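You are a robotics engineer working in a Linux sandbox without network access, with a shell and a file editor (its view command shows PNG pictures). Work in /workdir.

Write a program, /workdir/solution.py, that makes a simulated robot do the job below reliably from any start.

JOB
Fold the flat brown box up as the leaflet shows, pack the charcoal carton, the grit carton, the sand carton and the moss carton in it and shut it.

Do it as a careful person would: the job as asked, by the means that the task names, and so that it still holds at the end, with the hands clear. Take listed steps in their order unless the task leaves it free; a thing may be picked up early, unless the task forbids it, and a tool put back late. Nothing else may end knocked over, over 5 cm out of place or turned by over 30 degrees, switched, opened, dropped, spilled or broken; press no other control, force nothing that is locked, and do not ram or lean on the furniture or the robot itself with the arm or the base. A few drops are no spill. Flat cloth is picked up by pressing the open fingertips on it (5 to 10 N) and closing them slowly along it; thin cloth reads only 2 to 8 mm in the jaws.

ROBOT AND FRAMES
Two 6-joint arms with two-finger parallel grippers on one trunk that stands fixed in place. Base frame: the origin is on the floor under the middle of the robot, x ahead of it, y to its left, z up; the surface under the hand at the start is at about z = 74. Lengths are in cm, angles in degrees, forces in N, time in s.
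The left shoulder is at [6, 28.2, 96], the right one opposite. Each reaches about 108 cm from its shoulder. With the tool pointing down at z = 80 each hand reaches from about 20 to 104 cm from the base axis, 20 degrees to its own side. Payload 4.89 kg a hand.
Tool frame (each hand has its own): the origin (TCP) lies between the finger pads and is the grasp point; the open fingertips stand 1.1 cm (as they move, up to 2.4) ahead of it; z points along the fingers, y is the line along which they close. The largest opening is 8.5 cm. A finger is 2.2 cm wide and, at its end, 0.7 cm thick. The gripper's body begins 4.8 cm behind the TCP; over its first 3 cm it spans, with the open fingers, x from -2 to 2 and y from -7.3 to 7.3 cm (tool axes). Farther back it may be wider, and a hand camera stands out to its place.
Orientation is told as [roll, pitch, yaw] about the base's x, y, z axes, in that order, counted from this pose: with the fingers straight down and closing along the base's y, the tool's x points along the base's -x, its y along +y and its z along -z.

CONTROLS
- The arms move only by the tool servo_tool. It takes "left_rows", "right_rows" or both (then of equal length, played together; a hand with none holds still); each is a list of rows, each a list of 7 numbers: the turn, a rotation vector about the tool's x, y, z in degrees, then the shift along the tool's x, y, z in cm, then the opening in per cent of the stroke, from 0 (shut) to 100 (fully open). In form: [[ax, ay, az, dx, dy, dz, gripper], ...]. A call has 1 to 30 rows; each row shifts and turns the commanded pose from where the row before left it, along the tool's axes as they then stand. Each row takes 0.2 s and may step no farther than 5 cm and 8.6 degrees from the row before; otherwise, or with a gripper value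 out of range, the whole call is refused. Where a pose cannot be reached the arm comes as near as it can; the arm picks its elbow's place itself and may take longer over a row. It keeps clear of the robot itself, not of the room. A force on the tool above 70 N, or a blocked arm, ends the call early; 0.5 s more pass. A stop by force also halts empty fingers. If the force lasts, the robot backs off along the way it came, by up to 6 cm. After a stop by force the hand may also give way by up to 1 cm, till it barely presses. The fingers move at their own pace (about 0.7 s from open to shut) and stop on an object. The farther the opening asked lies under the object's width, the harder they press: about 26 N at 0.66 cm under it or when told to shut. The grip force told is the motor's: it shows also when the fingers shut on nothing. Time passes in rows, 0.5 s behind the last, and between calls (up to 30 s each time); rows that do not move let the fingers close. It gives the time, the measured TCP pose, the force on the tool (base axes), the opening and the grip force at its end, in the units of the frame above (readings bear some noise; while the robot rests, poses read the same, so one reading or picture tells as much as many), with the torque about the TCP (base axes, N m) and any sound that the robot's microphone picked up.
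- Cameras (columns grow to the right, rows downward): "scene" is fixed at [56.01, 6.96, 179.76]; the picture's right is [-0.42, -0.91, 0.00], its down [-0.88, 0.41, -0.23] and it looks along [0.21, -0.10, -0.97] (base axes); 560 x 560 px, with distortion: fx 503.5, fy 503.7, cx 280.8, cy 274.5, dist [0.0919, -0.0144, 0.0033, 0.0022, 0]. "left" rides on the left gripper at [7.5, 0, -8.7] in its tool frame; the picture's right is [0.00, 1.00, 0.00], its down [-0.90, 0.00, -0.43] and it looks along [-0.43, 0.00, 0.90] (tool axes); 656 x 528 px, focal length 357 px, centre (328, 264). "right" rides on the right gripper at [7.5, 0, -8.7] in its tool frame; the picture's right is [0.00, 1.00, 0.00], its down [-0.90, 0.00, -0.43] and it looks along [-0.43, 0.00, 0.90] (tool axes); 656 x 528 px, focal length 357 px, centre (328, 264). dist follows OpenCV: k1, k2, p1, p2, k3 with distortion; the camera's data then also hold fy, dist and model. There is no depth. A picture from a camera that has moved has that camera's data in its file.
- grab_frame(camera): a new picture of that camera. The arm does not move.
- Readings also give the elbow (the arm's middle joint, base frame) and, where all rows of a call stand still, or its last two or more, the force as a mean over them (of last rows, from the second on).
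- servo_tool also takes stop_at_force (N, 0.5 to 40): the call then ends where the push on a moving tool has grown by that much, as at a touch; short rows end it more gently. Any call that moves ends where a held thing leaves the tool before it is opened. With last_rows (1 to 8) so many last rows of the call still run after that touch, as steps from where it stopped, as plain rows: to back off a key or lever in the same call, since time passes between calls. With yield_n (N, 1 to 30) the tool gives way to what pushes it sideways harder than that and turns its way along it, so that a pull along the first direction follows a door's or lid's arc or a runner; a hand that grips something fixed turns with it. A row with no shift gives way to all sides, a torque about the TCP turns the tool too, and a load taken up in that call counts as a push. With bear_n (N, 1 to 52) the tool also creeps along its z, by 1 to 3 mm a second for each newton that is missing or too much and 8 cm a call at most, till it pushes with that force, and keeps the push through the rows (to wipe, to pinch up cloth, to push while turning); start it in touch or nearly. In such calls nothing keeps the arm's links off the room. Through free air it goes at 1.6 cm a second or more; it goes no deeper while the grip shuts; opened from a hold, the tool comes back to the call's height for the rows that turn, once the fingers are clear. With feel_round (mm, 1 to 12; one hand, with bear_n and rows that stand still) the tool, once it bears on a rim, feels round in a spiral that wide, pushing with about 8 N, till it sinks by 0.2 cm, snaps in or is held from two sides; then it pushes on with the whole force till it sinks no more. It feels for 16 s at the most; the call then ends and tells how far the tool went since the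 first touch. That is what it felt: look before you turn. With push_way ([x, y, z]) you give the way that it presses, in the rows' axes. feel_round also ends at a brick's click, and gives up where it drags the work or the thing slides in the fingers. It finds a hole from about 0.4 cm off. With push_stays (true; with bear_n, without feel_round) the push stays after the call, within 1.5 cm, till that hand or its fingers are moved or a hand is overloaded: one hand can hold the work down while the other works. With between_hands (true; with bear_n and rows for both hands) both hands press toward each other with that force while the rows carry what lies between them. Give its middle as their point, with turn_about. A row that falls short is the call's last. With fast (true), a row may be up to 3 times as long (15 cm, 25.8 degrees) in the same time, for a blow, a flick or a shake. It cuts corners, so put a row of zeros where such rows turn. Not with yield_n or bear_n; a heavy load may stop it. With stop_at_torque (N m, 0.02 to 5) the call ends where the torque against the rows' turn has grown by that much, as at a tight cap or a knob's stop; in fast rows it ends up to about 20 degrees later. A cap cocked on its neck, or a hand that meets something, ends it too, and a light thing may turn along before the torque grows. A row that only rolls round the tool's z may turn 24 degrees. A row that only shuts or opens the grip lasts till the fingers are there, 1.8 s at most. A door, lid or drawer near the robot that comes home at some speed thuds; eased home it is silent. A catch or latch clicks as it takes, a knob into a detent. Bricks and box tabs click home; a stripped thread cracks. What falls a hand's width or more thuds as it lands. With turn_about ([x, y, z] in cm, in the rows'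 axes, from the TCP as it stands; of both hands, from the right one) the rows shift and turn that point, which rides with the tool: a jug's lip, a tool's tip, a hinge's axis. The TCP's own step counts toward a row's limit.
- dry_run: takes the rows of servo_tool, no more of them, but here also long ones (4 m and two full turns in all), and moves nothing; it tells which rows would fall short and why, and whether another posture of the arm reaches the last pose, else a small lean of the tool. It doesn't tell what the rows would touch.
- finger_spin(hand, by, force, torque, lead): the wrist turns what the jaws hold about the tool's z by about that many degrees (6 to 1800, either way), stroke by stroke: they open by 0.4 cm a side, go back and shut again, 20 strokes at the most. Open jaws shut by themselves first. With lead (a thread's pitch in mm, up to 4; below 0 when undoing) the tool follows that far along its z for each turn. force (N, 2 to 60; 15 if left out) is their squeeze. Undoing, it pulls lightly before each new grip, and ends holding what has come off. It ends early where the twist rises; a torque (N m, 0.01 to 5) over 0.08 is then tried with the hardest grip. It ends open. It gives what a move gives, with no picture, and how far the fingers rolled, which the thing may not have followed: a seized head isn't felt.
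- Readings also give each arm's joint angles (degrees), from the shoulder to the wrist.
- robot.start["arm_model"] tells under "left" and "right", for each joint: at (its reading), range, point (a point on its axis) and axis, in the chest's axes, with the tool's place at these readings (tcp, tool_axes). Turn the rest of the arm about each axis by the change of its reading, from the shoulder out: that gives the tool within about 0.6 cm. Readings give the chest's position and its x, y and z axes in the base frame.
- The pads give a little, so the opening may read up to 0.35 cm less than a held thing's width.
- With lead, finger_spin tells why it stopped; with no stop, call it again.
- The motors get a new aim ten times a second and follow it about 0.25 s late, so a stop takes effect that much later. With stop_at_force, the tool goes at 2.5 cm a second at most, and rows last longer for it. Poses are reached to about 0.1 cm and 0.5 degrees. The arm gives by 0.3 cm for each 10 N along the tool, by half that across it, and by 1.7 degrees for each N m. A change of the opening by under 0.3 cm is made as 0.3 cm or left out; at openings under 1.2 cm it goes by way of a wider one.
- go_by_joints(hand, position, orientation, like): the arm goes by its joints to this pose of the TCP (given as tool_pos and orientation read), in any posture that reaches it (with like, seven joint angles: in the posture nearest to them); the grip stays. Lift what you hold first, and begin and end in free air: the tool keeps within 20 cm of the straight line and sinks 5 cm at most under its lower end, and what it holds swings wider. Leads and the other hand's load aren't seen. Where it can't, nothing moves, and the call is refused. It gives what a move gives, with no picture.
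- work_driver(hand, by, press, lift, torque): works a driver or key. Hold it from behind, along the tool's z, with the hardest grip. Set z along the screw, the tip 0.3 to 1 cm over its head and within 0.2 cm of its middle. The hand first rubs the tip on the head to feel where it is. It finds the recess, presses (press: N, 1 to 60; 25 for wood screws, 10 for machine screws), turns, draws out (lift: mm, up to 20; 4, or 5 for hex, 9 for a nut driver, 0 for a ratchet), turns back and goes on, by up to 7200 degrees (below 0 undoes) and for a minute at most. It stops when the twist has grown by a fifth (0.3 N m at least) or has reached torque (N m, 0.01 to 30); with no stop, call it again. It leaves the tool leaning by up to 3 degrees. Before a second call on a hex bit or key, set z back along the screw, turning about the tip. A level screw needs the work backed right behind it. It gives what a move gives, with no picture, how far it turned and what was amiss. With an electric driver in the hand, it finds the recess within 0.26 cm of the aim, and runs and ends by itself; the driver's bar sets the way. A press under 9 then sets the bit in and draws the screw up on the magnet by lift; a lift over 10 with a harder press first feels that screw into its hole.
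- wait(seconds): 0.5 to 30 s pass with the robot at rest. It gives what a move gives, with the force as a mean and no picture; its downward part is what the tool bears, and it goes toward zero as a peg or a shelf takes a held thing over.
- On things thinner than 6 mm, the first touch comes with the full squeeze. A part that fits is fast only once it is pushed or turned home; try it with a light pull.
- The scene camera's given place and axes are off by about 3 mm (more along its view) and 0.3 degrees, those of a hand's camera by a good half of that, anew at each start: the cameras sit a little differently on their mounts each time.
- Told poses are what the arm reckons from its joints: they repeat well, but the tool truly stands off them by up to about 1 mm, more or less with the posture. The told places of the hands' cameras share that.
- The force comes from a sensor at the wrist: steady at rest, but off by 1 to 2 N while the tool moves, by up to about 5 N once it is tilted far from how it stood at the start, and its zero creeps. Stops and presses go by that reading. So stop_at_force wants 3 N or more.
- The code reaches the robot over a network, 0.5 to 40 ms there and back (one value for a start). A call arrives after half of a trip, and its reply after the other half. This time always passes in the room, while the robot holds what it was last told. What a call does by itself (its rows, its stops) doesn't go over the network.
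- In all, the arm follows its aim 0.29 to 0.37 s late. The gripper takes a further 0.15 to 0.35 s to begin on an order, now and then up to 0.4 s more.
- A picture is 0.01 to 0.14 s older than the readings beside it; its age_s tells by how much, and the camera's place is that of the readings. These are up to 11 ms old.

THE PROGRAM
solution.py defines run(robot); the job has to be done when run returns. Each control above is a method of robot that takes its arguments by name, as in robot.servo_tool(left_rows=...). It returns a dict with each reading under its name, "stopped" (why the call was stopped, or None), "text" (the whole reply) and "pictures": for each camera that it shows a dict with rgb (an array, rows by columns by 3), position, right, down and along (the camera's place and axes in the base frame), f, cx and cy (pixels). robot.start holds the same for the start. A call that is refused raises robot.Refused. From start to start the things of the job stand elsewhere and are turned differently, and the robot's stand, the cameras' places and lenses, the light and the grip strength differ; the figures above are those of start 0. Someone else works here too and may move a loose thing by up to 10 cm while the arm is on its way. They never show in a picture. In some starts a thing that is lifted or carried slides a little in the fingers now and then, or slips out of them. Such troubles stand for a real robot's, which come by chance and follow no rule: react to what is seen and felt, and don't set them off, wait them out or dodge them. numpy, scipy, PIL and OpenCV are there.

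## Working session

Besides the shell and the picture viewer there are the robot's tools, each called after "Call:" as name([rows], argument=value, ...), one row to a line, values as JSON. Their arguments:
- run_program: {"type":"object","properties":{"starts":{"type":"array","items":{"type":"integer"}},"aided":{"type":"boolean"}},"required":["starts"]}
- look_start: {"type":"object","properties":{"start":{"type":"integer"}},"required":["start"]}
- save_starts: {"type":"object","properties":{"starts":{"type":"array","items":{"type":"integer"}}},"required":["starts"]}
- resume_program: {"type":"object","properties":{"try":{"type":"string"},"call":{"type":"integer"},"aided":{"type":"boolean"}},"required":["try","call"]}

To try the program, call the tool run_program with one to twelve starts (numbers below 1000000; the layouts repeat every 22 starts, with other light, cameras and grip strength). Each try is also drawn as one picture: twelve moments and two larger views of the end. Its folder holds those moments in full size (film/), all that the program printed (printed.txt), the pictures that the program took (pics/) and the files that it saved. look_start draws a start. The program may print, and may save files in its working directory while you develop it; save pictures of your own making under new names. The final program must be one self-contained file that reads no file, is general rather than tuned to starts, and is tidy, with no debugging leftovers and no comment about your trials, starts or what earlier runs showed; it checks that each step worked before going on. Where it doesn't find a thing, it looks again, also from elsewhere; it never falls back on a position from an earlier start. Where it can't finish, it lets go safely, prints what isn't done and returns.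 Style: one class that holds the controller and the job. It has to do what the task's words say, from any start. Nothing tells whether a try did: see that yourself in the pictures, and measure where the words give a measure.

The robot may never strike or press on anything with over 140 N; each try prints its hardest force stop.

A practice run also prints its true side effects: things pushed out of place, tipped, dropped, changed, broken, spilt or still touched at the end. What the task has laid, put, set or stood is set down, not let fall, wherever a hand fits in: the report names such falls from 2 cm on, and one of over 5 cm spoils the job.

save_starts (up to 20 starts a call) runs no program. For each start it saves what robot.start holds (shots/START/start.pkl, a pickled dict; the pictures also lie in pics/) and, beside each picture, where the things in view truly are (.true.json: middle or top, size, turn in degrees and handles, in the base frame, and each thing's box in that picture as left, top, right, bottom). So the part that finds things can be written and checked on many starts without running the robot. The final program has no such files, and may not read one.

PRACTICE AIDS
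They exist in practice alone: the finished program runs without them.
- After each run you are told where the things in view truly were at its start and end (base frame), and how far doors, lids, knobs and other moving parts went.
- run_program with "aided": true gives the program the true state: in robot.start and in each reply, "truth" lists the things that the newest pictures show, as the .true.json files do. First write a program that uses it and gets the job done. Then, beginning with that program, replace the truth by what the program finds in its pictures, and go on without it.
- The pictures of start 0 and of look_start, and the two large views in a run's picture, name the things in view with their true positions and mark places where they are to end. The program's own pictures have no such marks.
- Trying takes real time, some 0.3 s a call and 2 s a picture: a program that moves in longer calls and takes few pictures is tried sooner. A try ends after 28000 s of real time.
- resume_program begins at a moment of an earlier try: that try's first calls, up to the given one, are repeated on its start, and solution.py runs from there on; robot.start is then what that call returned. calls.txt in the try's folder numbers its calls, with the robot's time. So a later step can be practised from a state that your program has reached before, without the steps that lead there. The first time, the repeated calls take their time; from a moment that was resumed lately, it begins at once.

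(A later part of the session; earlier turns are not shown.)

```bash
cd /workdir/dev; wc -l p*.py; cat p1.py p3.py
```

```text
  116 p1.py
  268 p2.py
  145 p3.py
   60 p4.py
  158 p5.py
  213 p6.py
   82 p7.py
 1042 total
"""Fold the flat brown box as its leaflet shows, pack the four cartons in it and shut it.

Places on the box are given in the box frame: the origin lies on the table under the middle of
the box's floor, u points away from the robot, v from the lid to the front wall and z up.
Lengths are in cm, angles in degrees and forces in N.
"""
from itertools import product

import cv2
import numpy as np
from scipy.optimize import linear_sum_assignment
from scipy.spatial.transform import Rotation

TABLE = 74.0
UP = np.array([0.0, 0.0, 1.0])
FRONT, BACK = (0, 1), (0, -1)
HANDS = ("left", "right")
CAMERAS = ("left", "right", "scene")
TOOL_DOWN = np.diag([-1.0, 1.0, -1.0])
STROKE = 8.5
STAY = [(None, None, None)]
SHOULDER = {"left": (6.0, 42.0, 96.0), "right": (6.0, -42.0, 96.0)}
# Balls round a hand's camera, finger links, body and wrist: (middle in the tool frame, radius).
HAND_PARTS = [((8, 0, -9.7), 2.5), ((0, 5.5, -7), 2), ((0, -5.5, -7), 2), ((0, 0, -14), 4.3), ((0, 0, -25), 4.5)]

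# The top view that pictures are resampled to: rows run along x, columns along y.
CELL = 0.25
GRID = np.stack(np.meshgrid(np.arange(50, 112, CELL), np.arange(-78, 52, CELL), indexing="ij"), -1)

CARTON = np.array([6.2, 4.4, 2.1])
# Each carton's colour as (blueness, greenness), and its place in the box, in packing order.
CARTON_COLOUR = {"charcoal": (0.05, 0.0), "grit": (0.9, 0.05), "sand": (-1.2, 0.55), "moss": (0.0, 0.5)}
CARTON_SLOT = {"charcoal": (3.3, -3.8), "grit": (-3.3, -3.8), "sand": (3.3, 3.3), "moss": (-3.3, 3.3)}

# Each panel: the panel it hangs on, the way it points when flat, and its corners as
# (distance that way, place along the crease). The first corner lies on the crease.
CARD, FLUTE = 0.3, 0.76
SIDE = [(8.65, -8.35), (13.95, -8.35), (13.95, 8.35), (8.65, 8.35)]
EAR = np.array([(8.35, 8.95), (14.2, 8.95), (14.2, 12.75), (12.25, 13.8), (8.35, 13.8)])
WALL = [(8.65, -8.7), (13.95, -8.7), (13.95, 8.7), (8.65, 8.7)]
WING = [(8.25, -14.6), (11.2, -16.4), (12.7, -19.7), (12.7, -27.9), (8.25, -29.5)]
PANELS = {
    "floor": (None, FRONT, [(-8.65, -8.65), (8.65, -8.65), (8.65, 8.65), (-8.65, 8.65)]),
    "near side": ("floor", (-1, 0), SIDE),
    "far side": ("floor", (1, 0), SIDE),
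    "near back ear": ("near side", BACK, EAR * (1, -1)),
    "far back ear": ("far side", BACK, EAR),
    "near front ear": ("near side", FRONT, EAR * (1, -1)),
    "far front ear": ("far side", FRONT, EAR),
    "front wall": ("floor", FRONT, WALL),
    "wall top": ("front wall", FRONT, [(13.95, -8.4), (14.65, -8.3), (14.65, 8.3), (13.95, 8.4)]),
    "inner wall": ("wall top", FRONT, [(14.65, -8.3), (19.7, -8.1), (19.7, 8.1), (14.65, 8.3)]),
    "back wall": ("floor", BACK, WALL),
    "lid": ("back wall", BACK, [(13.95, -8.25), (30.25, -8.25), (30.25, 8.25), (13.95, 8.25)]),
    "near wing": ("lid", (-1, 0), WING),
    "far wing": ("lid", (1, 0), WING),
    "flap": ("lid", BACK, [(30.25, -7.7), (34.75, -6.5), (34.75, 6.5), (30.25, 7.7)]),
}
COVER = ("back wall", "lid", "near wing", "far wing", "flap")
TRAY = tuple(name for name in PANELS if name not in COVER)


def vec(x, y, z=0.0):
    return np.array([x, y, z], float)


def sin(angle):
    return np.sin(np.radians(angle))


def cos(angle):
    return np.cos(np.radians(angle))


def wrap(angle, period=360):
    return (angle + period / 2) % period - period / 2


def turn(axis, angle):
    return Rotation.from_rotvec(np.asarray(axis, float) * angle, degrees=True).as_matrix()


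def tool(yaw, lean=0, toward=FRONT):
    """Axes of a tool that points down, is turned by yaw and leans its body toward a direction."""
    return turn((-toward[1], toward[0], 0), lean) @ turn(UP, yaw) @ TOOL_DOWN


def placed(points, place):
    """Points of a thing that stands on the table at place = (x, y, yaw), in the base frame."""
    return np.asarray(points, float) @ turn(UP, place[2]).T + (place[0], place[1], TABLE)


def apart(a, b):
    """The distance between two places on the table."""
    return np.hypot(a[0] - b[0], a[1] - b[1])


def block(u, v, z=(0.0,)):
    return np.array([(a, b, c) for a in u for b in v for c in z], float)


CARTON_SOLID = block((-0.5, 0.5), (-0.5, 0.5), (0, 1)) * CARTON
# The ways to hold the card down: the hand, its spot and its axes, and from where the other hand looks on.
HOLDS = {
    "floor from the front": ("left", (0, 2), tool(-90, 38), (0, -22, 24), tool(90)),
    "floor from the back": ("right", (0, -3.5), tool(90, 35, BACK), (1, 18, 20), tool(0)),
    "back wall": ("right", (0, -13), tool(90, 30, BACK), (0, 10, 20), tool(0)),
    "lid": ("left", (0, -21.5), tool(0, 42), (0, -33, 20), tool(90)),
}
# Where the fingers work round the front of the flat blank, in the box frame.
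FINGER_ROOM = [block((-18, 18), (-10, 16.5)), block((-9.5, 9.5), (0, 21)), block((-3, 3), (0, 24))]


class BoxPacker:
    """The arms' controller, the eyes and the job."""

    def __init__(self, robot):
        self.robot = robot
        self.reading = robot.start
        self.aim = {hand: self.pose(hand) for hand in HANDS}
        self.opening = {hand: float(np.clip(self.width(hand), 0, STROKE)) for hand in HANDS}
        self.pressing = None
        self.mount_error = {camera: np.zeros(6) for camera in CAMERAS}
        self.box = np.array([80.0, -10.0, 0.0])
        self.creases = {}
        self.clicks = 0
        self.cartons = {}
        self.packed = {}
        self.mat_near = self.mat_left = self.bench = None

    # ------------------------------------------------------------------ moving

    def pose(self, hand):
        axes = Rotation.from_euler("xyz", self.reading[hand + "_orientation"], degrees=True).as_matrix()
        return np.array(self.reading[hand + "_tool_pos"], float), axes @ TOOL_DOWN

    def width(self, hand):
        return self.reading[hand + "_width"]

    def force(self, hand):
        """The force on a tool, in the box's axes."""
        return turn(UP, -self.box[2]) @ self.reading[hand + "_force"]

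    @staticmethod
    def tip_length(opening):
        return np.interp(opening, [1.7, 3.4, 4.7, 6.0, 7.2, 8.5], [2.38, 2.3, 2.13, 1.88, 1.52, 1.06])

    def tip(self, hand):
        """The middle of a hand's fingertips, in the box frame."""
        position, axes = self.pose(hand)
        return self.to_box(position + axes[:, 2] * self.tip_length(self.width(hand)))

    def to_box(self, point):
        return (point - vec(*self.box[:2], TABLE)) @ turn(UP, self.box[2])

    def at(self, point, axes, opening=0.0, facing=None, thick=0.66):
        """The waypoint that puts the fingertips at a point of the box frame.

        With facing, they just touch the plane through the point that faces that way.
        """
        point = vec(*point)
        if facing is not None:
            point = point + vec(*facing) * (abs(axes.T @ vec(*facing)) @ (1.1, thick, 0))
        return placed(point - axes[:, 2] * self.tip_length(opening), self.box), turn(UP, self.box[2]) @ axes, opening

    def over(self, hand, goal, height=10):
        """Waypoints that go up till the fingertips are at that height, across, and down to the goal.

        A wide turn goes by way of the wrist's middle.
        """
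        poses = self.aim[hand], goal[:2]
        here, there = (self.within_reach(hand, vec(*p[:2], max(p[2], TABLE + 2.4 + height)), axes) for p, axes in poses)
        yaws = [np.degrees(np.arctan2(-axes[0, 1], axes[1, 1])) for _, axes in poses]
        axes = tool(np.mean(yaws))
        halfway = [(self.within_reach(hand, (here + there) / 2, axes), axes, goal[2])] * int(np.ptp(yaws) > 150)
        return [(here, None, None), *halfway, (there, *goal[1:]), goal]

    def within_reach(self, hand, position, axes):
        """A position in free air, drawn toward the shoulder as far as the arm needs it to be."""
        inward = vec(*SHOULDER[hand][:2], position[2]) - position
        return position + inward / np.linalg.norm(inward) * 1.2 * max(0, 1.5 - self.spare_reach(hand, position, axes))

    def rows(self, hand, waypoints, step):
        """Rows through (position, axes, opening) waypoints; None keeps a part as it was."""
        (position, axes), opening, rows = self.aim[hand], self.opening[hand], []
        for goal in waypoints:
            target, target_axes, opening = (old if new is None else new for old, new in zip((position, axes, opening), goal))
            spin = Rotation.from_matrix(axes.T @ target_axes).as_rotvec(degrees=True)
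            count = max(1, int(np.ceil(max(np.linalg.norm(target - position) / step, np.linalg.norm(spin) / 8.4))))
            shift = (target - position) / count
            for _ in range(count):
                row = [*map(float, spin / count), *map(float, axes.T @ shift), float(100 * opening / STROKE)]
                position, axes = position + shift, axes @ turn(spin, 1 / count)
                rows.append((row, position, axes, opening))
        return rows

    def move(self, step=4.5, left=None, right=None, **options):
        """Take one hand or both through waypoints. Tells whether they went all the way."""
        plan = {hand: self.rows(hand, way, step) for hand, way in zip(HANDS, (left, right)) if way}
        length = max(map(len, plan.values()))
        for rows in plan.values():
            rows += [([0.0] * 6 + rows[-1][0][6:], *rows[-1][1:])] * (length - len(rows))
        for first in range(0, length, 30):
            part = {hand: rows[first:first + 30] for hand, rows in plan.items()}
            self.reading = self.robot.servo_tool(
                **{hand + "_rows": [row[0] for row in rows] for hand, rows in part.items()}, **options)
            self.clicks += sum(line.count("click") for line in self.reading["text"].splitlines() if "heard" in line)
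            arrived = not self.reading["stopped"]
            for hand, rows in part.items():
                _, position, axes, self.opening[hand] = rows[-1]
                give = 0.8 + 0.06 * np.linalg.norm(self.force(hand))
                short = np.linalg.norm(self.pose(hand)[0] - position) > give
                self.aim[hand] = self.pose(hand) if short or self.reading["stopped"] else (position, axes)
                arrived = arrived and not short
            if not arrived:
                return False
        return True

    def go(self, hand, waypoints, step=4.5, **options):
        """Take a hand through waypoints on which nothing should stop it."""
        if not self.move(step, **{hand: waypoints}, **options):
            raise RuntimeError(f"the {hand} hand was held up ({self.reading['stopped'] or 'out of reach'})")

    def go_both(self, left, right, step=4.5):
        if not self.move(step, left, right):
            raise RuntimeError(f"the hands were held up ({self.reading['stopped'] or 'out of reach'})")

    def press(self, hold):
        """Pin the card to the table with the shut fingertips, and keep it so."""
        hand, spot, axes = HOLDS[hold][:3]
        self.go(hand, self.over(hand, self.at((*spot, 2), axes, facing=UP), 17))
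        self.go(hand, [self.at((*spot, 0.6), axes, facing=UP)])
        self.move(**{hand: STAY * 5}, bear_n=35, push_stays=True, push_way=list(map(float, self.aim[hand][1].T @ -UP)))
        self.aim[hand], self.pressing = self.pose(hand), hold
        if self.force(hand)[2] < 20:
            raise RuntimeError(f"the {hand} hand got no hold on the card")

    def release(self):
        """End a press. The arm has given under it, so it first has to unbend."""
        if self.pressing:
            hand, self.pressing = HOLDS[self.pressing][0], None
            position, axes = self.aim[hand]
            self.aim[hand] = (position - 1.8 * UP, axes)
            self.move(1.2, **{hand: [(position + 6 * UP, None, None)] + STAY})
            self.aim[hand] = self.pose(hand)

    @staticmethod
    def forearm_end(hand, position, axes):
        """Where an arm's forearm ends for a pose of its tool."""
        wrist = position - 24.25 * axes[:, 2]
        x, y = wrist[:2] - SHOULDER[hand][:2]
        offset = 13.7 * np.sign(SHOULDER[hand][1])
        pan = np.degrees(np.arctan2(y, x) + np.arcsin(offset / np.hypot(x, y)))
        aside = vec(-sin(pan), cos(pan))
        link = np.cross(axes[:, 2], aside)
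        return wrist - 10 * link / np.linalg.norm(link) + offset * aside

    def spare_reach(self, hand, position, axes):
        """How much farther an arm could stretch than it has to for a pose of its tool."""
        return 81.7 - np.linalg.norm(self.forearm_end(hand, position, axes) - SHOULDER[hand])
```

```bash
cd /workdir/dev; cat p6.py p7.py
```

```text
    # ------------------------------------------------------------------ folding

    def pull_blank(self):
        """Slide the blank to where both hands reach all of it, its near side over the table's edge."""
        spots = np.array([(-1, 9, 0), (-1, -20, 0)])
        axes = tool(-60, 28, (-0.7, 0.7)), tool(60)
        for _ in range(8):
            if all(abs(self.bench - self.box) < (1.3, 1.8, 3)):
                return
            self.clear_bench()
            # The fingertips slip on the card, so they go farther than it should. It turns
            # only while it slides, so the way bends to the right by as much as it has to turn.
            travel = self.to_box(placed(spots, self.bench)) - spots
            travel *= min(1.25, 18 / np.linalg.norm(travel, axis=1).max())
            bend = turn(UP, -self.box[2]) @ vec(0, -min(6, 1.5 * max(0, abs(self.box[2]) - 2)))
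            shares = np.linspace(0, 1, int(np.hypot(np.linalg.norm(travel, axis=1).max(), 2 * bend[1]) / 0.8) + 3)
            steps = [(0, z) for z in (1.5, 0.5, 0)] + [(s, -0.5) for s in shares] + [(1, z) for z in (-0.5, 0.5, 24, 24)]
            ways = [[self.at(spots[i] + (s - 0.1) * travel[i] + (1 - abs(2 * s - 1)) * bend + z * UP, axes[i], facing=UP)
                     for s, z in steps] for i in (0, 1)]
            self.go_both(*[self.over(hand, way[0]) for hand, way in zip(HANDS, ways)])
            self.go_both(*ways)
            if not self.see_box(self.look(*CAMERAS), spread=35):
                self.find_things()
        raise RuntimeError("the blank could not be slid into reach")

    def pin(self, hold):
        """Hold the card down with one hand while the other finds out exactly where it lies."""
        hand, spot, _, point, view = HOLDS[hold]
        other = HANDS[1 - HANDS.index(hand)]
        for _ in range(3):
            if self.pressing == hold and apart(self.tip(hand), spot) < 1.5:
                return
            self.release()
            self.go(other, self.over(other, self.at(point, view), 20))
            self.press(hold)
            if not self.see_box(self.look(other, "scene")):
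                break
        raise RuntimeError("the box was not found under the holding hand")

    def inspect(self, hand, v, names):
        """Look from above whether panels that were folded stand as they should."""
        self.go(hand, self.over(hand, self.at((-2, v, 19), tool(0))) + STAY)
        picture = self.look(hand)[0]
        self.see_box([picture])
        fallen = [name for name in names if not self.stands(picture, name)]
        self.creases.update(dict.fromkeys(fallen, 0))
        if fallen:
            raise RuntimeError(f"the {' and the '.join(fallen)} did not stay up")

    def unfolded(self, names):
        return [name for name in names if self.creases.get(name) != 90]

    def crack(self, hand, crease, out, length, axes, push):
        """Bend a flat panel halfway up: push on its edge, and let friction carry the edge along."""
        def edge(r, z):
            return self.at(crease + r * out + z * UP, axes, facing=out)

        way = self.over(hand, edge(length + 0.7, 1), 8)
        for harder in (0, 2, 4):
            self.go(hand, way + [edge(length + 0.7, z) for z in (0.3, -0.1, -0.1)])
            # A push toward the robot bends the arm upward, so there the fingertips aim deeper.
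            zero, radius, depth = self.force(hand) @ out, length - 0.03 * push, -0.15 - 0.2 * (out[0] > 0)
            for _ in range(5):
                self.go(hand, [edge(radius, depth)] * 2, step=0.4)
                missing, height = push + harder - (self.force(hand) @ out - zero), self.tip(hand)[2]
                if missing < 2 and height < 0.06:
                    break
                radius -= np.clip(0.045 * missing, 0, 0.5)
                depth -= np.clip(height, 0, 0.3)
            arc = np.linspace(0, 57, 14)[1:]
            self.go(hand, [edge(radius * cos(a), depth + (length - 0.3) * sin(a)) for a in arc])
            if self.force(hand) @ out - zero > 1.8:
                return
            way = [edge(length + 0.7, length)]
        raise RuntimeError("a panel's edge could not be lifted")

    def fold_over(self, name, along, push, end, dwell, drift=0.0):
        """Fold a flat panel far past upright with the right hand, so that it springs back to upright."""
        _, way, corners = PANELS[name]
        out, length, axes = vec(*way), max(d for d, _ in corners) - corners[0][0], tool(90)
        crease, radius = out * corners[0][0] + vec(0, along), 0.76 * length

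        def on_face(a):
            up_face, normal = out * cos(a) + UP * sin(a), out * sin(a) - UP * cos(a)
            return self.at(crease + vec(0, drift, CARD / 2) + radius * up_face + CARD / 2 * normal, axes, facing=out)

        self.crack("right", crease, out, length, axes, push)
        laying = [on_face(a) for a in np.linspace(90, end, 10)]
        self.go("right", laying + STAY * dwell, step=0.8)
        self.go("right", laying[::-3] + [self.at(crease + 4 * out + vec(0, drift, radius + 0.5), axes, facing=out)], step=2)
        self.creases[name] = 90

    def raise_sides(self):
        sides = ("near side", "far side")
        self.pin("floor from the front")
        for name in self.unfolded(sides):
            self.fold_over(name, along=-1, push=18, end=183, dwell=30)
        self.creases.update({name: -44 for name in PANELS if name.endswith(" ear")})
        self.inspect("right", -17, sides)

    def fold_ear(self, hand, name, lean):
        """Sweep an ear inward round its upright crease, well past square."""
        parent, (_, end), _ = PANELS[name]
        side, axes, way = PANELS[parent][1][0], tool(0, lean, (0, end)), []
        for a in np.linspace(-55, 170, 19):
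            along, normal = vec(-side * sin(a), end * cos(a)), vec(side * cos(a), end * sin(a))
            crease = vec(side * 8.75, end * 8.35, np.interp(a, (40, 90), (1.1, 2.5)))
            point = crease + np.interp(a, (30, 90), (4.8, 4)) * along + CARD / 2 * normal
            way.append(self.at(point, axes, facing=normal, thick=1.25))
        self.go(hand, self.over(hand, way[0], 8))
        self.go(hand, way + STAY * 5, step=1.3)
        self.go(hand, way[:12:-2] + [(way[14][0] + 6 * UP, None, None)], step=2)
        self.creases[name] = 90

    def fold_ears(self):
        for hold, hand, end, lean, lookout in (("floor from the front", "right", "back", 12, -17),
                                               ("floor from the back", "left", "front", 24, 16)):
            ears = self.unfolded((f"far {end} ear", f"near {end} ear"))
            if ears:
                self.pin(hold)
                for name in ears:
                    self.fold_ear(hand, name, lean)
                self.inspect(hand, lookout, ears)

    def raise_front_wall(self):
        """Bend the front wall's free end up, lead the whole wall up by it, and back it from outside."""
        self.pin("floor from the back")
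        self.crack("left", vec(0, 13.95), vec(*FRONT), 5.75, tool(0), 16)
        arc = [(0, 8.65 + r * cos(a), r * sin(a)) for r, a in np.linspace((9.2, 33), (9.0, 88), 18)]
        way = [self.at(point, tool(0), facing=FRONT) for point in (*arc, (0, 11.3, 8.5), (0, 11.3, 4))]
        self.go("left", way + [self.at((0, 8.7, 4), tool(0, 15), facing=FRONT)] + STAY, step=0.9)
        if self.force("left")[1] < 3:
            raise RuntimeError("the front wall did not come up")
        self.creases["front wall"] = 90

    def roll_front_wall(self):
        """Roll the inner wall down over the ears with one finger while the other backs the front wall."""
        def fork(v, z, lean, opening):
            axes = tool(0, lean)
            return self.at(vec(0, v, z) + axes[:, 1] * opening / 2, axes, opening)

        if not self.pressing:
            self.pin("floor from the back")
            self.go("left", self.over("left", self.at((0, 17, 4), tool(0, 15)), 13))
        self.go("left", [self.at((0, 8.7, z), tool(0, 15), facing=FRONT) for z in (4, 9.3)], step=1)
        self.go("left", [fork(9.4, 9.3, 15, opening) for opening in np.linspace(0.42, 4.2, 10)])
        arc = [fork(8.55 - 3.6 * sin(a) + 0.15 * cos(a), 5.6 + 3.6 * cos(a) + 0.15 * sin(a), 15, 4.2) for a in range(0, 91, 15)]
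        self.go("left", arc + STAY, step=0.6)
        self.go("left", [fork(4.9, z, lean, 4.2) for z, lean in ((4.8, 12), (3.8, 6), (2.8, 0))], step=0.5)
        for waypoint in (fork(5.6, 2.2, 0, 3.2), fork(6, 0.9, 0, 2.8)):
            self.move(left=[waypoint] * 3, step=0.3)
        for v in (7.8, 8.0, 8.2, 8.35, 8.5, 8.65):
            self.move(left=[self.at((0, v, 0.8), tool(0))] * 4)
            if v > 8.1 and self.width("left") < 1.1:
                break
        if not 0.7 < self.width("left") < 1.1:
            raise RuntimeError("the inner wall did not come down against the front wall")
        self.creases.update({"wall top": 90, "inner wall": 90})

    def make_room_for_lid(self):
        """Slide the box leftward by its pinched front wall, so that both hands can get at the lid."""
        if not self.pressing:
            self.go("left", self.over("left", self.at((0, 8.15, 1), tool(0), 3.0)) + [(None, None, 0.0)] + STAY * 4)
        grip = self.tip("left")
        self.move(left=[self.at(grip, tool(0))])
        self.release()
        self.go("right", self.over("right", self.at((0, -16, 24), tool(90))))
        goal = self.box = self.bench + (0.7, 10, 0)
        self.move(left=[self.at(grip + 0.05 * UP, tool(0))] + STAY, step=1.5)
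        if not self.see_box(self.look("right", "scene")) or apart(self.box, goal) > 2.5:
            raise RuntimeError("the box did not come along")
        self.press("back wall")
        self.move(left=[(None, None, 2.2)] + STAY)
        self.go("left", [self.at((0, 8.35, 6.8), tool(0), 2.2), (None, None, 0.0)] + STAY)

    def lock_tabs(self):
        """Press on the top of the double wall till both its tabs have clicked home."""
        self.pin("back wall")
        for u in (0, 4.7, -4.7, 0):
            self.go("left", [self.at((u, 8, z), tool(0)) for z in (6.6, 5.9, 5.6, 5.3, 5.1, 4.9, 4.9, 4.9)])
            self.go("left", [self.at((u, 8, 6.6), tool(0))])
            if self.clicks >= 2:
                return
        raise RuntimeError("the tabs did not click home")

    def raise_back_wall(self):
        """Crease the back wall: it stays pinned to the table while the tray is stood up against it."""
        def tray_at(angle, gap=-0.45):
            normal = vec(0, cos(angle), sin(angle))
            point = vec(0, -8.65, CARD / 2) + (17.45 + gap) * normal + 2.5 * vec(0, -sin(angle), cos(angle))
            return self.at(point, tool(0, 30), facing=normal)

        self.pin("back wall")
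        self.go("left", [self.at((0, 12, 6.6), tool(0, 30)), tray_at(0, 1), tray_at(0, 0), tray_at(0)])
        self.go("left", [tray_at(a) for a in range(5, 96, 5)] + STAY * 15)
        stood = self.force("left")[2] > 4
        self.go("left", [tray_at(a) for a in range(90, 44, -5)])
        self.go("left", [tray_at(45, 2), tray_at(45, 8)])
        if not stood:
            raise RuntimeError("the back wall was not creased")
        self.creases["back wall"] = 22

    def fold_wings_and_flap(self):
        self.pin("lid")
        for name in self.unfolded(("near wing", "far wing")):
            self.fold_over(name, along=-22.5, push=15, end=174, dwell=5, drift=-3)
            self.go("right", [self.at((u, -32, 8), tool(90)) for u in (self.tip("right")[0], 13)])
        for name in self.unfolded(("flap",)):
            self.fold_over(name, along=0, push=15, end=155, dwell=5)
        self.inspect("right", -35, ("near wing", "far wing", "flap"))
        self.release()
        self.go("left", [self.at((0, -10, 20), tool(0, 30))])

    def shut(self):
        """Swing the lid over with the right hand; the left backs the box and then tucks the flap in."""
        def on_end(angle, lean):
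            axes = tool(90, lean, BACK)
            end = vec(0, -13.5, 2.3) + 16 * vec(0, -cos(angle), sin(angle))
            return self.at(end + axes @ (1.1, 0, 2), axes)

        def on_lid(angle):
            wall = np.interp(angle, (22, 106, 135, 160), (24, 30, 62, 88))
            crease, normal = vec(0, -8.65 - 5.3 * cos(wall), CARD / 2 + 5.3 * sin(wall)), vec(0, -sin(angle), -cos(angle))
            point = crease + 12 * vec(0, -cos(angle), sin(angle)) + CARD / 2 * normal
            return self.at(point, tool(90, 30, BACK), facing=normal)

        def fence(v, z):
            return self.at((0, v, z), tool(-90, 45), 6.0, facing=FRONT)

        self.go_both(self.over("left", fence(10.5, 4.5)) + [fence(8.9, 4.5)],
                     self.over("right", self.at((0, -33, 2.5), tool(90)), 18))
        self.go("right", [on_end(*step) for step in ((7, 0), (14, 0), (22, 0), (32, 0), (42, 5), (52, 15), (62, 25))]
                + [on_lid(a) for a in (70, 85, 100)], step=2)
        self.go("right", [on_lid(a) for a in (112, 124, 136, 148, 161.5)], step=1)
        self.go("left", [fence(10.5, 4.5), fence(10.5, 7.5), fence(7.1, 6.9)], step=1)
        self.go("right", [on_lid(168.5)], step=0.5)
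        self.go("left", [fence(12, 7.5)])
        self.go("right", [on_lid(a) for a in (175, 182)] + STAY * 25, step=0.5)
        self.go("right", [on_lid(165)], step=0.7)
        pictures = self.survey()
        self.see_box(pictures)
        shapes = [{**self.creases, "back wall": wall, "lid": lid} for wall, lid in ((89, 91), (88, 85), (85, 72), (70, 50), (22, 0))]
        self.agree = [self.fit(pictures, "warmth", self.panels(shape).values(), self.box, (0.7, 0.4))[1] for shape in shapes]
        print(self.agree)

    # ------------------------------------------------------------------ the job

    def withdraw(self):
        """Leave whatever the hands hold or press where it is, and lift them clear."""
        self.release()
        for hand in HANDS:
            self.move(**{hand: [(None, None, min(STROKE, self.width(hand) + 1.2))] + STAY})
            self.move(**{hand: self.over(hand, (*self.aim[hand], None), 24)[:1]})

    def attempt(self, step):
        """Do a step. After a setback, let go, see where things are now and try again."""
        for again in (False, True, True):
            try:
                if again and self.bench is not None:
                    self.find_things()
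                    if not self.creases:
                        self.pull_blank()
                    if "front wall" not in self.creases:
                        self.clear_bench()
                step()
                return True
            except (RuntimeError, self.robot.Refused) as setback:
                print(f"Setback: {setback}.")
                self.withdraw()
        return False

    def work(self):
        steps = [
            ("finding the box and the cartons", self.get_bearings),
            ("sliding the blank into reach", self.pull_blank),
            ("raising the sides", self.raise_sides),
            ("folding the ears in", self.fold_ears),
            ("raising the front wall", self.raise_front_wall),
            ("rolling the front wall over", self.roll_front_wall),
            ("making room for the lid", self.make_room_for_lid),
            ("locking the tabs", self.lock_tabs),
            ("raising the back wall", self.raise_back_wall),
            ("folding the wings and the flap in", self.fold_wings_and_flap),
            ("packing the cartons", self.pack),
            ("shutting the lid", self.shut),
        ]
        for number, (_, step) in enumerate(steps):
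            if not self.attempt(step):
                print(f"Not done: {', '.join(name for name, _ in steps[number:])}.")
                return
        print("The box is folded, packed and shut.")


def run(robot):
    BoxPacker(robot).work()
```

```bash
cd /workdir/dev; cat p2.py p4.py
```

```text
    # ------------------------------------------------------------------ seeing

    def look(self, *cameras):
        pictures = [self.analyse(self.robot.grab_frame(camera=c)["pictures"][c], c) for c in cameras]
        return [self.remount(p, self.mount_error[p["camera"]]) for p in pictures]

    @staticmethod
    def remount(picture, error):
        """The picture with its camera shifted along, and turned about, the camera's own axes."""
        axes = np.array([picture["right"], picture["down"], picture["along"]], float)
        right, down, along = axes @ turn(error[3:] @ axes, 1).T
        return dict(picture, position=picture["position"] + error[:3] @ axes, right=right, down=down, along=along)

    def analyse(self, picture, camera):
        """Add to a picture what each pixel's colour says: card or mat, and carton or not."""
        rgb = cv2.GaussianBlur(np.asarray(picture["rgb"], np.float32), (0, 0), 0.7) + 4
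        red, green, blue = np.moveaxis(np.log(rgb), -1, 0)
        blueness, greenness, bright = blue - red, green - (red + blue) / 2, rgb.max(-1)
        clear = np.ones(bright.shape, np.float32)
        if camera in HANDS:
            rows, columns = np.indices(bright.shape)
            below = (rows - picture["cy"]) / picture["f"] - 0.18 + 0.043 * self.tip_length(self.width(camera))
            aside = abs(columns - picture["cx"]) / picture["f"] - self.width(camera) / 28 + 0.02
            clear[(below > 0.45) | ((below > 0) & (aside > 0) & (aside < 0.16 + 1.6 * below))] = 0
        mat = (blueness > 0.1) & (blueness < 0.7) & (abs(greenness - 0.06) < 0.15) & (bright > 40) & (clear > 0)
        mat_blueness = np.median(blueness[mat]) if mat.any() else 0.35
        mat_bright = np.percentile(bright[mat], 85) if mat.any() else 170
        cool = blueness > -0.22
        carton = ((greenness > np.where(blueness < -0.7, 0.22, 0.3)) | (blueness > mat_blueness + 0.24) | cool & (blueness < 0.5 * mat_blueness)
                  | cool & (bright > 1.15 * mat_bright) | cool & (blueness < 0.85 * mat_blueness) & (bright < 0.4 * mat_bright))
        carton = cv2.morphologyEx(carton.astype(np.float32), cv2.MORPH_OPEN, np.ones((3, 3), np.uint8))
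        warmth = np.clip(-(blueness + 0.08) / 0.4, -1, 1) * (greenness < 0.3) * (bright > 24)
        return dict(picture, camera=camera, smooth=rgb, clear=clear, warmth=(warmth * clear).astype(np.float32),
                    mat=mat * (1 - carton), carton=(2 * carton - 1) * clear, colour=np.dstack([blueness, greenness]))

    @staticmethod
    def project(picture, points):
        """Pixels and depths of points of the base frame."""
        axes = np.array([picture["right"], picture["down"], picture["along"]], float)
        x, y, depth = np.moveaxis((points - np.asarray(picture["position"], float)) @ axes.T, -1, 0)
        x, y = x / np.maximum(depth, 0.5), y / np.maximum(depth, 0.5)
        if picture.get("dist") is not None:
            k1, k2, p1, p2, k3 = picture["dist"]
            r = np.minimum(x * x + y * y, 1.5)
            k = 1 + k1 * r + k2 * r ** 2 + k3 * r ** 3
            x, y = x * k + 2 * p1 * x * y + p2 * (r + 2 * x * x), y * k + 2 * p2 * x * y + p1 * (r + 2 * y * y)
        pixels = np.stack([picture["cx"] + picture["f"] * x, picture["cy"] + picture.get("fy", picture["f"]) * y], -1)
        return pixels.astype(np.float32), depth

    @staticmethod
    def sample(layer, pixels):
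        pixels = pixels.astype(np.float32)
        return cv2.remap(layer, pixels[..., 0], pixels[..., 1], cv2.INTER_LINEAR)

    def top_view(self, picture, layer, height=0.0):
        points = np.dstack([GRID, np.full(GRID.shape[:2], TABLE + height)])
        return self.sample(picture[layer], self.project(picture, points)[0])

    @staticmethod
    def footprint(solids):
        """The cells of the top view that convex solids cover."""
        cover = np.zeros(GRID.shape[:2], np.uint8)
        for solid in solids:
            corners = np.round((solid[:, :2] - GRID[0, 0]) / CELL).astype(np.int32)
            cv2.fillConvexPoly(cover, cv2.convexHull(corners[:, ::-1].copy()), 1)
        return cover

    def outline(self, picture, solids):
        """Points along the outline that convex solids show in a picture, and its outward normals."""
        cover = np.zeros(picture["clear"].shape, np.uint8)
        points, normals = [np.zeros((0, 3))], [np.zeros((0, 2))]
        for solid in solids:
            pixels, depth = self.project(picture, solid)
            if depth.min() < 2:
                return points[0], normals[0]
            hull = cv2.convexHull(pixels, returnPoints=False)[:, 0]
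            cv2.fillConvexPoly(cover, np.round(pixels[hull]).astype(np.int32), 1)
            for a, b in zip(hull, np.roll(hull, -1)):
                count = int(np.linalg.norm(solid[b] - solid[a]) / 0.45)
                along = pixels[b] - pixels[a]
                if count > 2 and np.linalg.norm(along) > 5:
                    points.append(np.linspace(solid[a], solid[b], count + 1)[1:-1])
                    normals.append(np.tile((along[1], -along[0]) / np.linalg.norm(along), (count - 1, 1)))
        points, normals = np.vstack(points), np.vstack(normals)
        if not len(points):
            return points, normals
        beside = (self.project(picture, points)[0] + 2.5 * normals)[None]
        keep = (self.sample(cover, beside)[0] == 0) & (self.sample(picture["clear"], beside)[0] > 0.9)
        return points[keep], normals[keep]

    def edges(self, picture, layer, solids, reach):
        """Where the layer falls from positive to negative within reach of the solids' outline.

        Gives the points that have such an edge, their normals, the edges' offsets in pixels, and
        how many points of the outline are in view.
        """
        points, normals = self.outline(picture, solids)
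        if not len(points):
            return points, normals, np.zeros(0), 0
        pixels, depth = self.project(picture, points)
        span = int(np.clip(reach * picture["f"] / np.median(depth), 2, 30))
        steps = np.arange(-span - 4, span + 4.1, 0.5)
        profile = self.sample(picture[layer], pixels[:, None] + steps[:, None] * normals[:, None])
        windows = np.lib.stride_tricks.sliding_window_view(profile, 17, axis=1)
        inside, outside = windows[..., :6].mean(-1), windows[..., -6:].mean(-1)
        fall = windows[..., 4:8].mean(-1) - windows[..., 9:13].mean(-1)
        score = fall * (inside > 0.35) * (outside < -0.55) * (1 - 0.3 * abs(steps[8:-8]) / span)
        offset, found = steps[8:-8][score.argmax(1)], score.max(1) > 0.4
        across = offset[:, None] + np.arange(-3, 3.1, 0.5)
        colours = self.sample(picture["smooth"], pixels[:, None] + across[..., None] * normals[:, None])
        colours -= 0.8 * colours.mean(-1, keepdims=True)
        slope = np.maximum(np.einsum("nkc,nc->nk", np.diff(colours, axis=1), colours[:, -1] - colours[:, 0]), 1e-3) ** 2
        offset = offset + slope @ np.arange(-2.75, 2.8, 0.5) / slope.sum(1)
        return points[found], normals[found], offset[found], len(points)

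    def misfit(self, picture, layer, solids, place, reach):
        """How far a thing's outline lies off a picture's edges, point by point.

        Also gives how that changes with the thing's place and with the camera's, each point's
        weight, and how many points of the outline are in view.
        """
        points, normals, offset, seen = self.edges(picture, layer, [placed(s, place) for s in solids], reach)
        pixels, depth = self.project(picture, points)
        scale = picture["f"] / depth
        axes = [picture["right"], picture["down"], picture["along"]]
        ways = [vec(1, 0), vec(0, 1), np.radians(np.cross(UP, points - vec(*place[:2])))]
        ways += [-axis for axis in axes] + [np.radians(np.cross(points - picture["position"], axis)) for axis in axes]
        slope = [((self.project(picture, points + 0.1 * way)[0] - pixels) * normals).sum(1) * 10 / scale for way in ways]
        return offset / scale, np.stack(slope, 1), np.minimum(scale / 9, 1) ** 3, seen

    @staticmethod
    def solve(miss, slope, weight, reach, stiffness):
        """The change that best removes the misses, with little heed to those that stand out."""
        change = np.zeros(len(stiffness))
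        for tolerance in np.geomspace(reach, 0.15, 6):
            trust = weight / (1 + ((miss - slope @ change) / tolerance) ** 2) ** 2
            change = np.linalg.solve((slope.T * trust) @ slope + np.diag(stiffness), slope.T @ (trust * miss))
        return change

    def fit(self, pictures, layer, solids, place, reaches):
        """Move a thing's place till its outline lies on the pictures' edges.

        Gives the place, the number of outline points that agree and their share of those in view.
        """
        place, agree, seen = np.array(place, float), 0, [0]
        for reach in reaches:
            *parts, seen = zip(*[self.misfit(p, layer, solids, place, reach) for p in pictures])
            miss, slope, weight = map(np.concatenate, parts)
            change = self.solve(miss, slope[:, :3], weight, reach, (0.02, 0.02, 1e-4))
            agree = int((abs(miss - slope[:, :3] @ change) < 0.3).sum())
            place += change
        return place, agree, agree / max(sum(seen), 1)

    def calibrate(self, pictures):
        """Work out how the cameras really sit on their mounts, from several views of the box at rest."""
        solids, parts = list(self.panels(self.creases).values()), []
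        for picture in pictures:
            miss, slope, weight, _ = self.misfit(picture, "warmth", solids, self.box, 1.2)
            mounts = [slope[:, 3:] * (camera == picture["camera"]) for camera in CAMERAS]
            parts.append((miss, np.hstack([slope[:, :3], *mounts]), weight))
        change = self.solve(*map(np.concatenate, zip(*parts)), 1.5, [1e-4] * 3 + [0.7] * 12 + [0.2] * 6)
        self.box = self.box + change[:3]
        for camera, error in zip(CAMERAS, change[3:].reshape(3, 6)):
            self.mount_error[camera] = self.mount_error[camera] + error

    @staticmethod
    def panels(angles):
        """The corners of each panel in the box frame, with the creases bent by these angles."""
        frames, solids = {None: (np.eye(3), np.zeros(3))}, {}
        for name, (parent, way, corners) in PANELS.items():
            out = vec(*way)
            crease = out * corners[0][0] + UP * CARD / 2
            bend = turn(np.cross(out, UP), angles.get(name, 0))
            axes, origin = frames[parent]
            axes, origin = frames[name] = axes @ bend, origin + axes @ (crease - bend @ crease)
            flat = [out * d + abs(np.cross(out, UP)) * s + UP * z for z in (0, CARD) for d, s in corners]
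            solids[name] = np.array(flat) @ axes.T + origin
        return solids

    def search_box(self, pictures, solids, guess, yaws):
        """The place at which the box's shape covers the most card and has the most mat around it."""
        on_mat = GRID[..., 0] > self.mat_near + 0.5
        views = [self.top_view(p, "warmth") for p in pictures]
        views = [(view * (abs(view) > 0.6) * on_mat)[::2, ::2].astype(np.float32) for view in views]
        anchor = np.round((guess[:2] - GRID[0, 0]) / CELL / 2).astype(int)
        best = (-np.inf, guess)
        for yaw in yaws:
            score = 0
            for picture, view in zip(pictures, views):
                eye = np.asarray(picture["position"], float)
                rays = [placed(s, (*guess[:2], yaw)) - eye for s in solids]
                shape = self.footprint([eye + r * (TABLE - eye[2]) / np.minimum(r[:, 2:], -3) for r in rays])[::2, ::2]
                kernel = 3.0 * shape - 2.0 * cv2.dilate(shape, np.ones((9, 9), np.uint8))
                score = score + cv2.filter2D(view, -1, kernel, anchor=(int(anchor[1]), int(anchor[0])),
                                             borderType=cv2.BORDER_CONSTANT)
            if score.max() > best[0]:
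                best = (score.max(), np.array([*GRID[::2, ::2][np.unravel_index(score.argmax(), score.shape)], yaw]))
        return best[1]

    def measure_mat(self, pictures):
        """Find the mat's near and left edges. Tells whether enough of it is in view."""
        mat = np.max([self.top_view(p, "mat") for p in pictures], 0) > 0.5
        mat = cv2.morphologyEx(mat.astype(np.uint8), cv2.MORPH_OPEN, np.ones((5, 5), np.uint8))
        _, labels, stats, _ = cv2.connectedComponentsWithStats(mat)
        mat = mat * (stats[labels, cv2.CC_STAT_AREA] * CELL ** 2 > 300)
        rows, columns = np.flatnonzero(mat.sum(1) * CELL > 15), np.flatnonzero(mat.sum(0) * CELL > 15)
        if not len(rows) or not len(columns):
            return False
        self.mat_near, self.mat_left = GRID[rows[0], 0, 0], GRID[0, columns[-1], 1]
        return True

    def stands(self, picture, name):
        """Whether a folded panel stands square: the flutes of its cut top edge show where they should.

        The flap's edge runs along the flutes, so it is told by the mat that shows where it lay.
        """
        if name == "flap":
            bed = placed(block(np.arange(-4, 6), (-34.3, -33.8, -33.3)), self.box)
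            return self.sample(picture["warmth"], self.project(picture, bed)[0][None]).mean() < -0.3
        solid = self.panels(self.creases)[name]
        start, end = solid[solid[:, 2] > solid[:, 2].max() - 0.01].reshape(2, 2, 3).mean(0)
        way, along = (end - start) / apart(start, end), np.arange(0, min(apart(start, end), 8), 0.08)
        beside = start + block(*[np.arange(-1.4, 1.5, 0.1)] * 2)[..., None] * np.cross(UP, way)
        lines = np.linspace(beside[:, 0], beside[:, 1] + along[-1] * way, len(along), axis=1)
        shade = np.log(20 + self.sample(picture["smooth"][..., 0], self.project(picture, placed(lines, self.box))[0]))
        window = np.hanning(len(along)) / np.hanning(len(along)).sum()
        shade = shade - (shade @ window)[:, None]
        ripple = abs((shade * window) @ np.exp(2j * np.pi * along / FLUTE))
        self.score = (ripple / np.sqrt(shade ** 2 @ window + 0.003)).max()
        return self.score > 0.4

    def hide_packed(self, picture):
        """The picture without the packed cartons, so that their neighbours do not run into them."""
        layer = picture["carton"].copy()
        for place in self.packed.values():
            pixels, depth = self.project(picture, placed(CARTON_SOLID * 1.07 + CARD * UP, place))
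            if depth.min() > 2:
                cv2.fillConvexPoly(layer, np.round(cv2.convexHull(pixels)).astype(np.int32), -1)
        return dict(picture, carton=layer)

    def fit_carton(self, picture, place):
        """A carton's exact place, its colour and the share of its outline that shows; None if none is there."""
        solid = CARTON_SOLID + UP * CARD * self.in_box(place)
        place, agree, share = self.fit([picture], "carton", [solid], place, (1.2, 0.7, 0.4))
        top = placed(block(np.linspace(-2.8, 2.8, 9), np.linspace(-1.9, 1.9, 7), (CARTON[2],)), place)
        pixels = self.project(picture, top)[0][None]
        colours = self.sample(picture["colour"], pixels)[self.sample(picture["carton"], pixels) > 0.5]
        return (place, np.median(colours, 0), share) if agree >= 18 and share > 0.55 and len(colours) > 25 else None

    def spot_cartons(self, picture):
        """The carton-shaped things on the mat in one picture, as fit_carton gives them."""
        view = self.top_view(picture, "carton", CARTON[2] / 2)
        x, y = np.meshgrid(*[np.arange(-6.5, 6.6, CELL)] * 2, indexing="ij")
        yaws, scores = np.arange(-90, 90, 15), []
        for yaw in yaws:
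            out = np.maximum(abs(x * cos(yaw) + y * sin(yaw)) - CARTON[0] / 2, abs(y * cos(yaw) - x * sin(yaw)) - CARTON[1] / 2)
            body, ring = out < 0, (out > 0.5) & (out < 1.5)
            scores.append(cv2.filter2D(view, -1, body / body.sum() - ring / ring.sum(), borderType=cv2.BORDER_CONSTANT))
        score = np.max(scores, 0) * (GRID[..., 0] > self.mat_near - 2) * (GRID[..., 1] < self.mat_left + 5)
        found = []
        for _ in range(7):
            cell = np.unravel_index(score.argmax(), score.shape)
            if score[cell] < 1.0:
                break
            found.append(self.fit_carton(picture, (*GRID[cell], yaws[np.argmax([s[cell] for s in scores])])))
            score[np.linalg.norm(GRID - GRID[cell], axis=-1) < 4] = 0
        return [carton for carton in found if carton]

    def survey(self, round_=0):
        """Pictures of the whole mat with both hands high above it, from other places in later rounds."""
        x, left, right = [(74, 20, -26), (66, 32, -26), (78, 10, -26), (60, 22, -26)][round_ % 4]
        spots = [self.within_reach(hand, vec(x, self.box[1] + y, 114), tool(0)) for hand, y in zip(HANDS, (left, right))]
        self.go_both(*[self.over(hand, (spot, tool(0), STROKE), 14) + STAY for hand, spot in zip(HANDS, spots)])
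        return self.look(*CAMERAS)

    def see_box(self, pictures, spread=10):
        """Update the box's place by the panels that lie flat, or by the finished tray. Tells whether it was found."""
        if self.pressing == "lid":
            solids = {name: solid for name, solid in self.panels({**self.creases, "back wall": 0}).items() if name in COVER}
        else:
            solids = self.panels(self.creases)
        marks = [solid for name, solid in solids.items() if solid[:, 2].max() < 1 or self.clicks and name in TRAY]
        rough = self.search_box(pictures, solids.values(), self.box, self.box[2] + np.arange(-spread, spread + 1, 5))
        fits = [self.fit(pictures, "warmth", marks, start, (2, 1, 0.5)) for start in (self.box, rough)]
        place, agree, _ = max(fits, key=lambda found: found[1])
        if agree >= 45:
            self.box = place
        return agree >= 45

    def see_cartons(self, pictures):
        """Update the places of the cartons that are not packed yet. Tells whether all were found."""
        groups = []
        for picture in pictures:
            for place, colour, share in self.spot_cartons(self.hide_packed(picture)):
                group = next((g for g in groups if apart(g[0][0], place) < 2.5), None)
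                if group is None:
                    groups.append(group := [])
                group.append((place, colour, share * (1 if picture["camera"] in HANDS else 0.6)))
        groups = [group for group in groups if sum(share for _, _, share in group) > 0.72]
        names = [name for name in CARTON_COLOUR if name not in self.packed]
        cost = np.array([[min(np.linalg.norm((colour - CARTON_COLOUR[name]) * (1, 2)) for _, colour, _ in group)
                          - 0.5 * sum(share for _, _, share in group) for group in groups] for name in names])
        self.cartons = {names[i]: max(groups[j], key=lambda sighting: sighting[2])[0]
                        for i, j in zip(*linear_sum_assignment(cost))}
        return len(self.cartons) == len(names)

    def find_things(self, first_round=0):
        """Find the box and every carton that is not packed yet. Gives the pictures that showed them."""
        for round_ in range(first_round, first_round + 5):
            pictures = self.survey(round_)
            if self.mat_near is None and not self.measure_mat(pictures[:2]):
                continue
            if self.see_box(pictures, spread=15 if self.creases else 50) and self.see_cartons(pictures):
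                return pictures
        raise RuntimeError("the box and the cartons were not all found")

    def get_bearings(self):
        """Find everything, then view the blank with the wrists turned both ways to true the cameras."""
        pictures = self.find_things()
        for yaw in (-40, 95):
            self.go_both(*[[(vec(71, self.box[1] + y, 101), tool(side * yaw), 0.0)] + STAY
                           for y, side in ((20, -1), (-20, 1))])
            pictures += self.look(*HANDS)
        self.calibrate(pictures)
        x = self.mat_near + 7
        left_hand_limit = -22 + 0.7 * max(0, x - 69)
        self.bench = np.array([x, max(self.box[1] - 3, left_hand_limit), 0])
```

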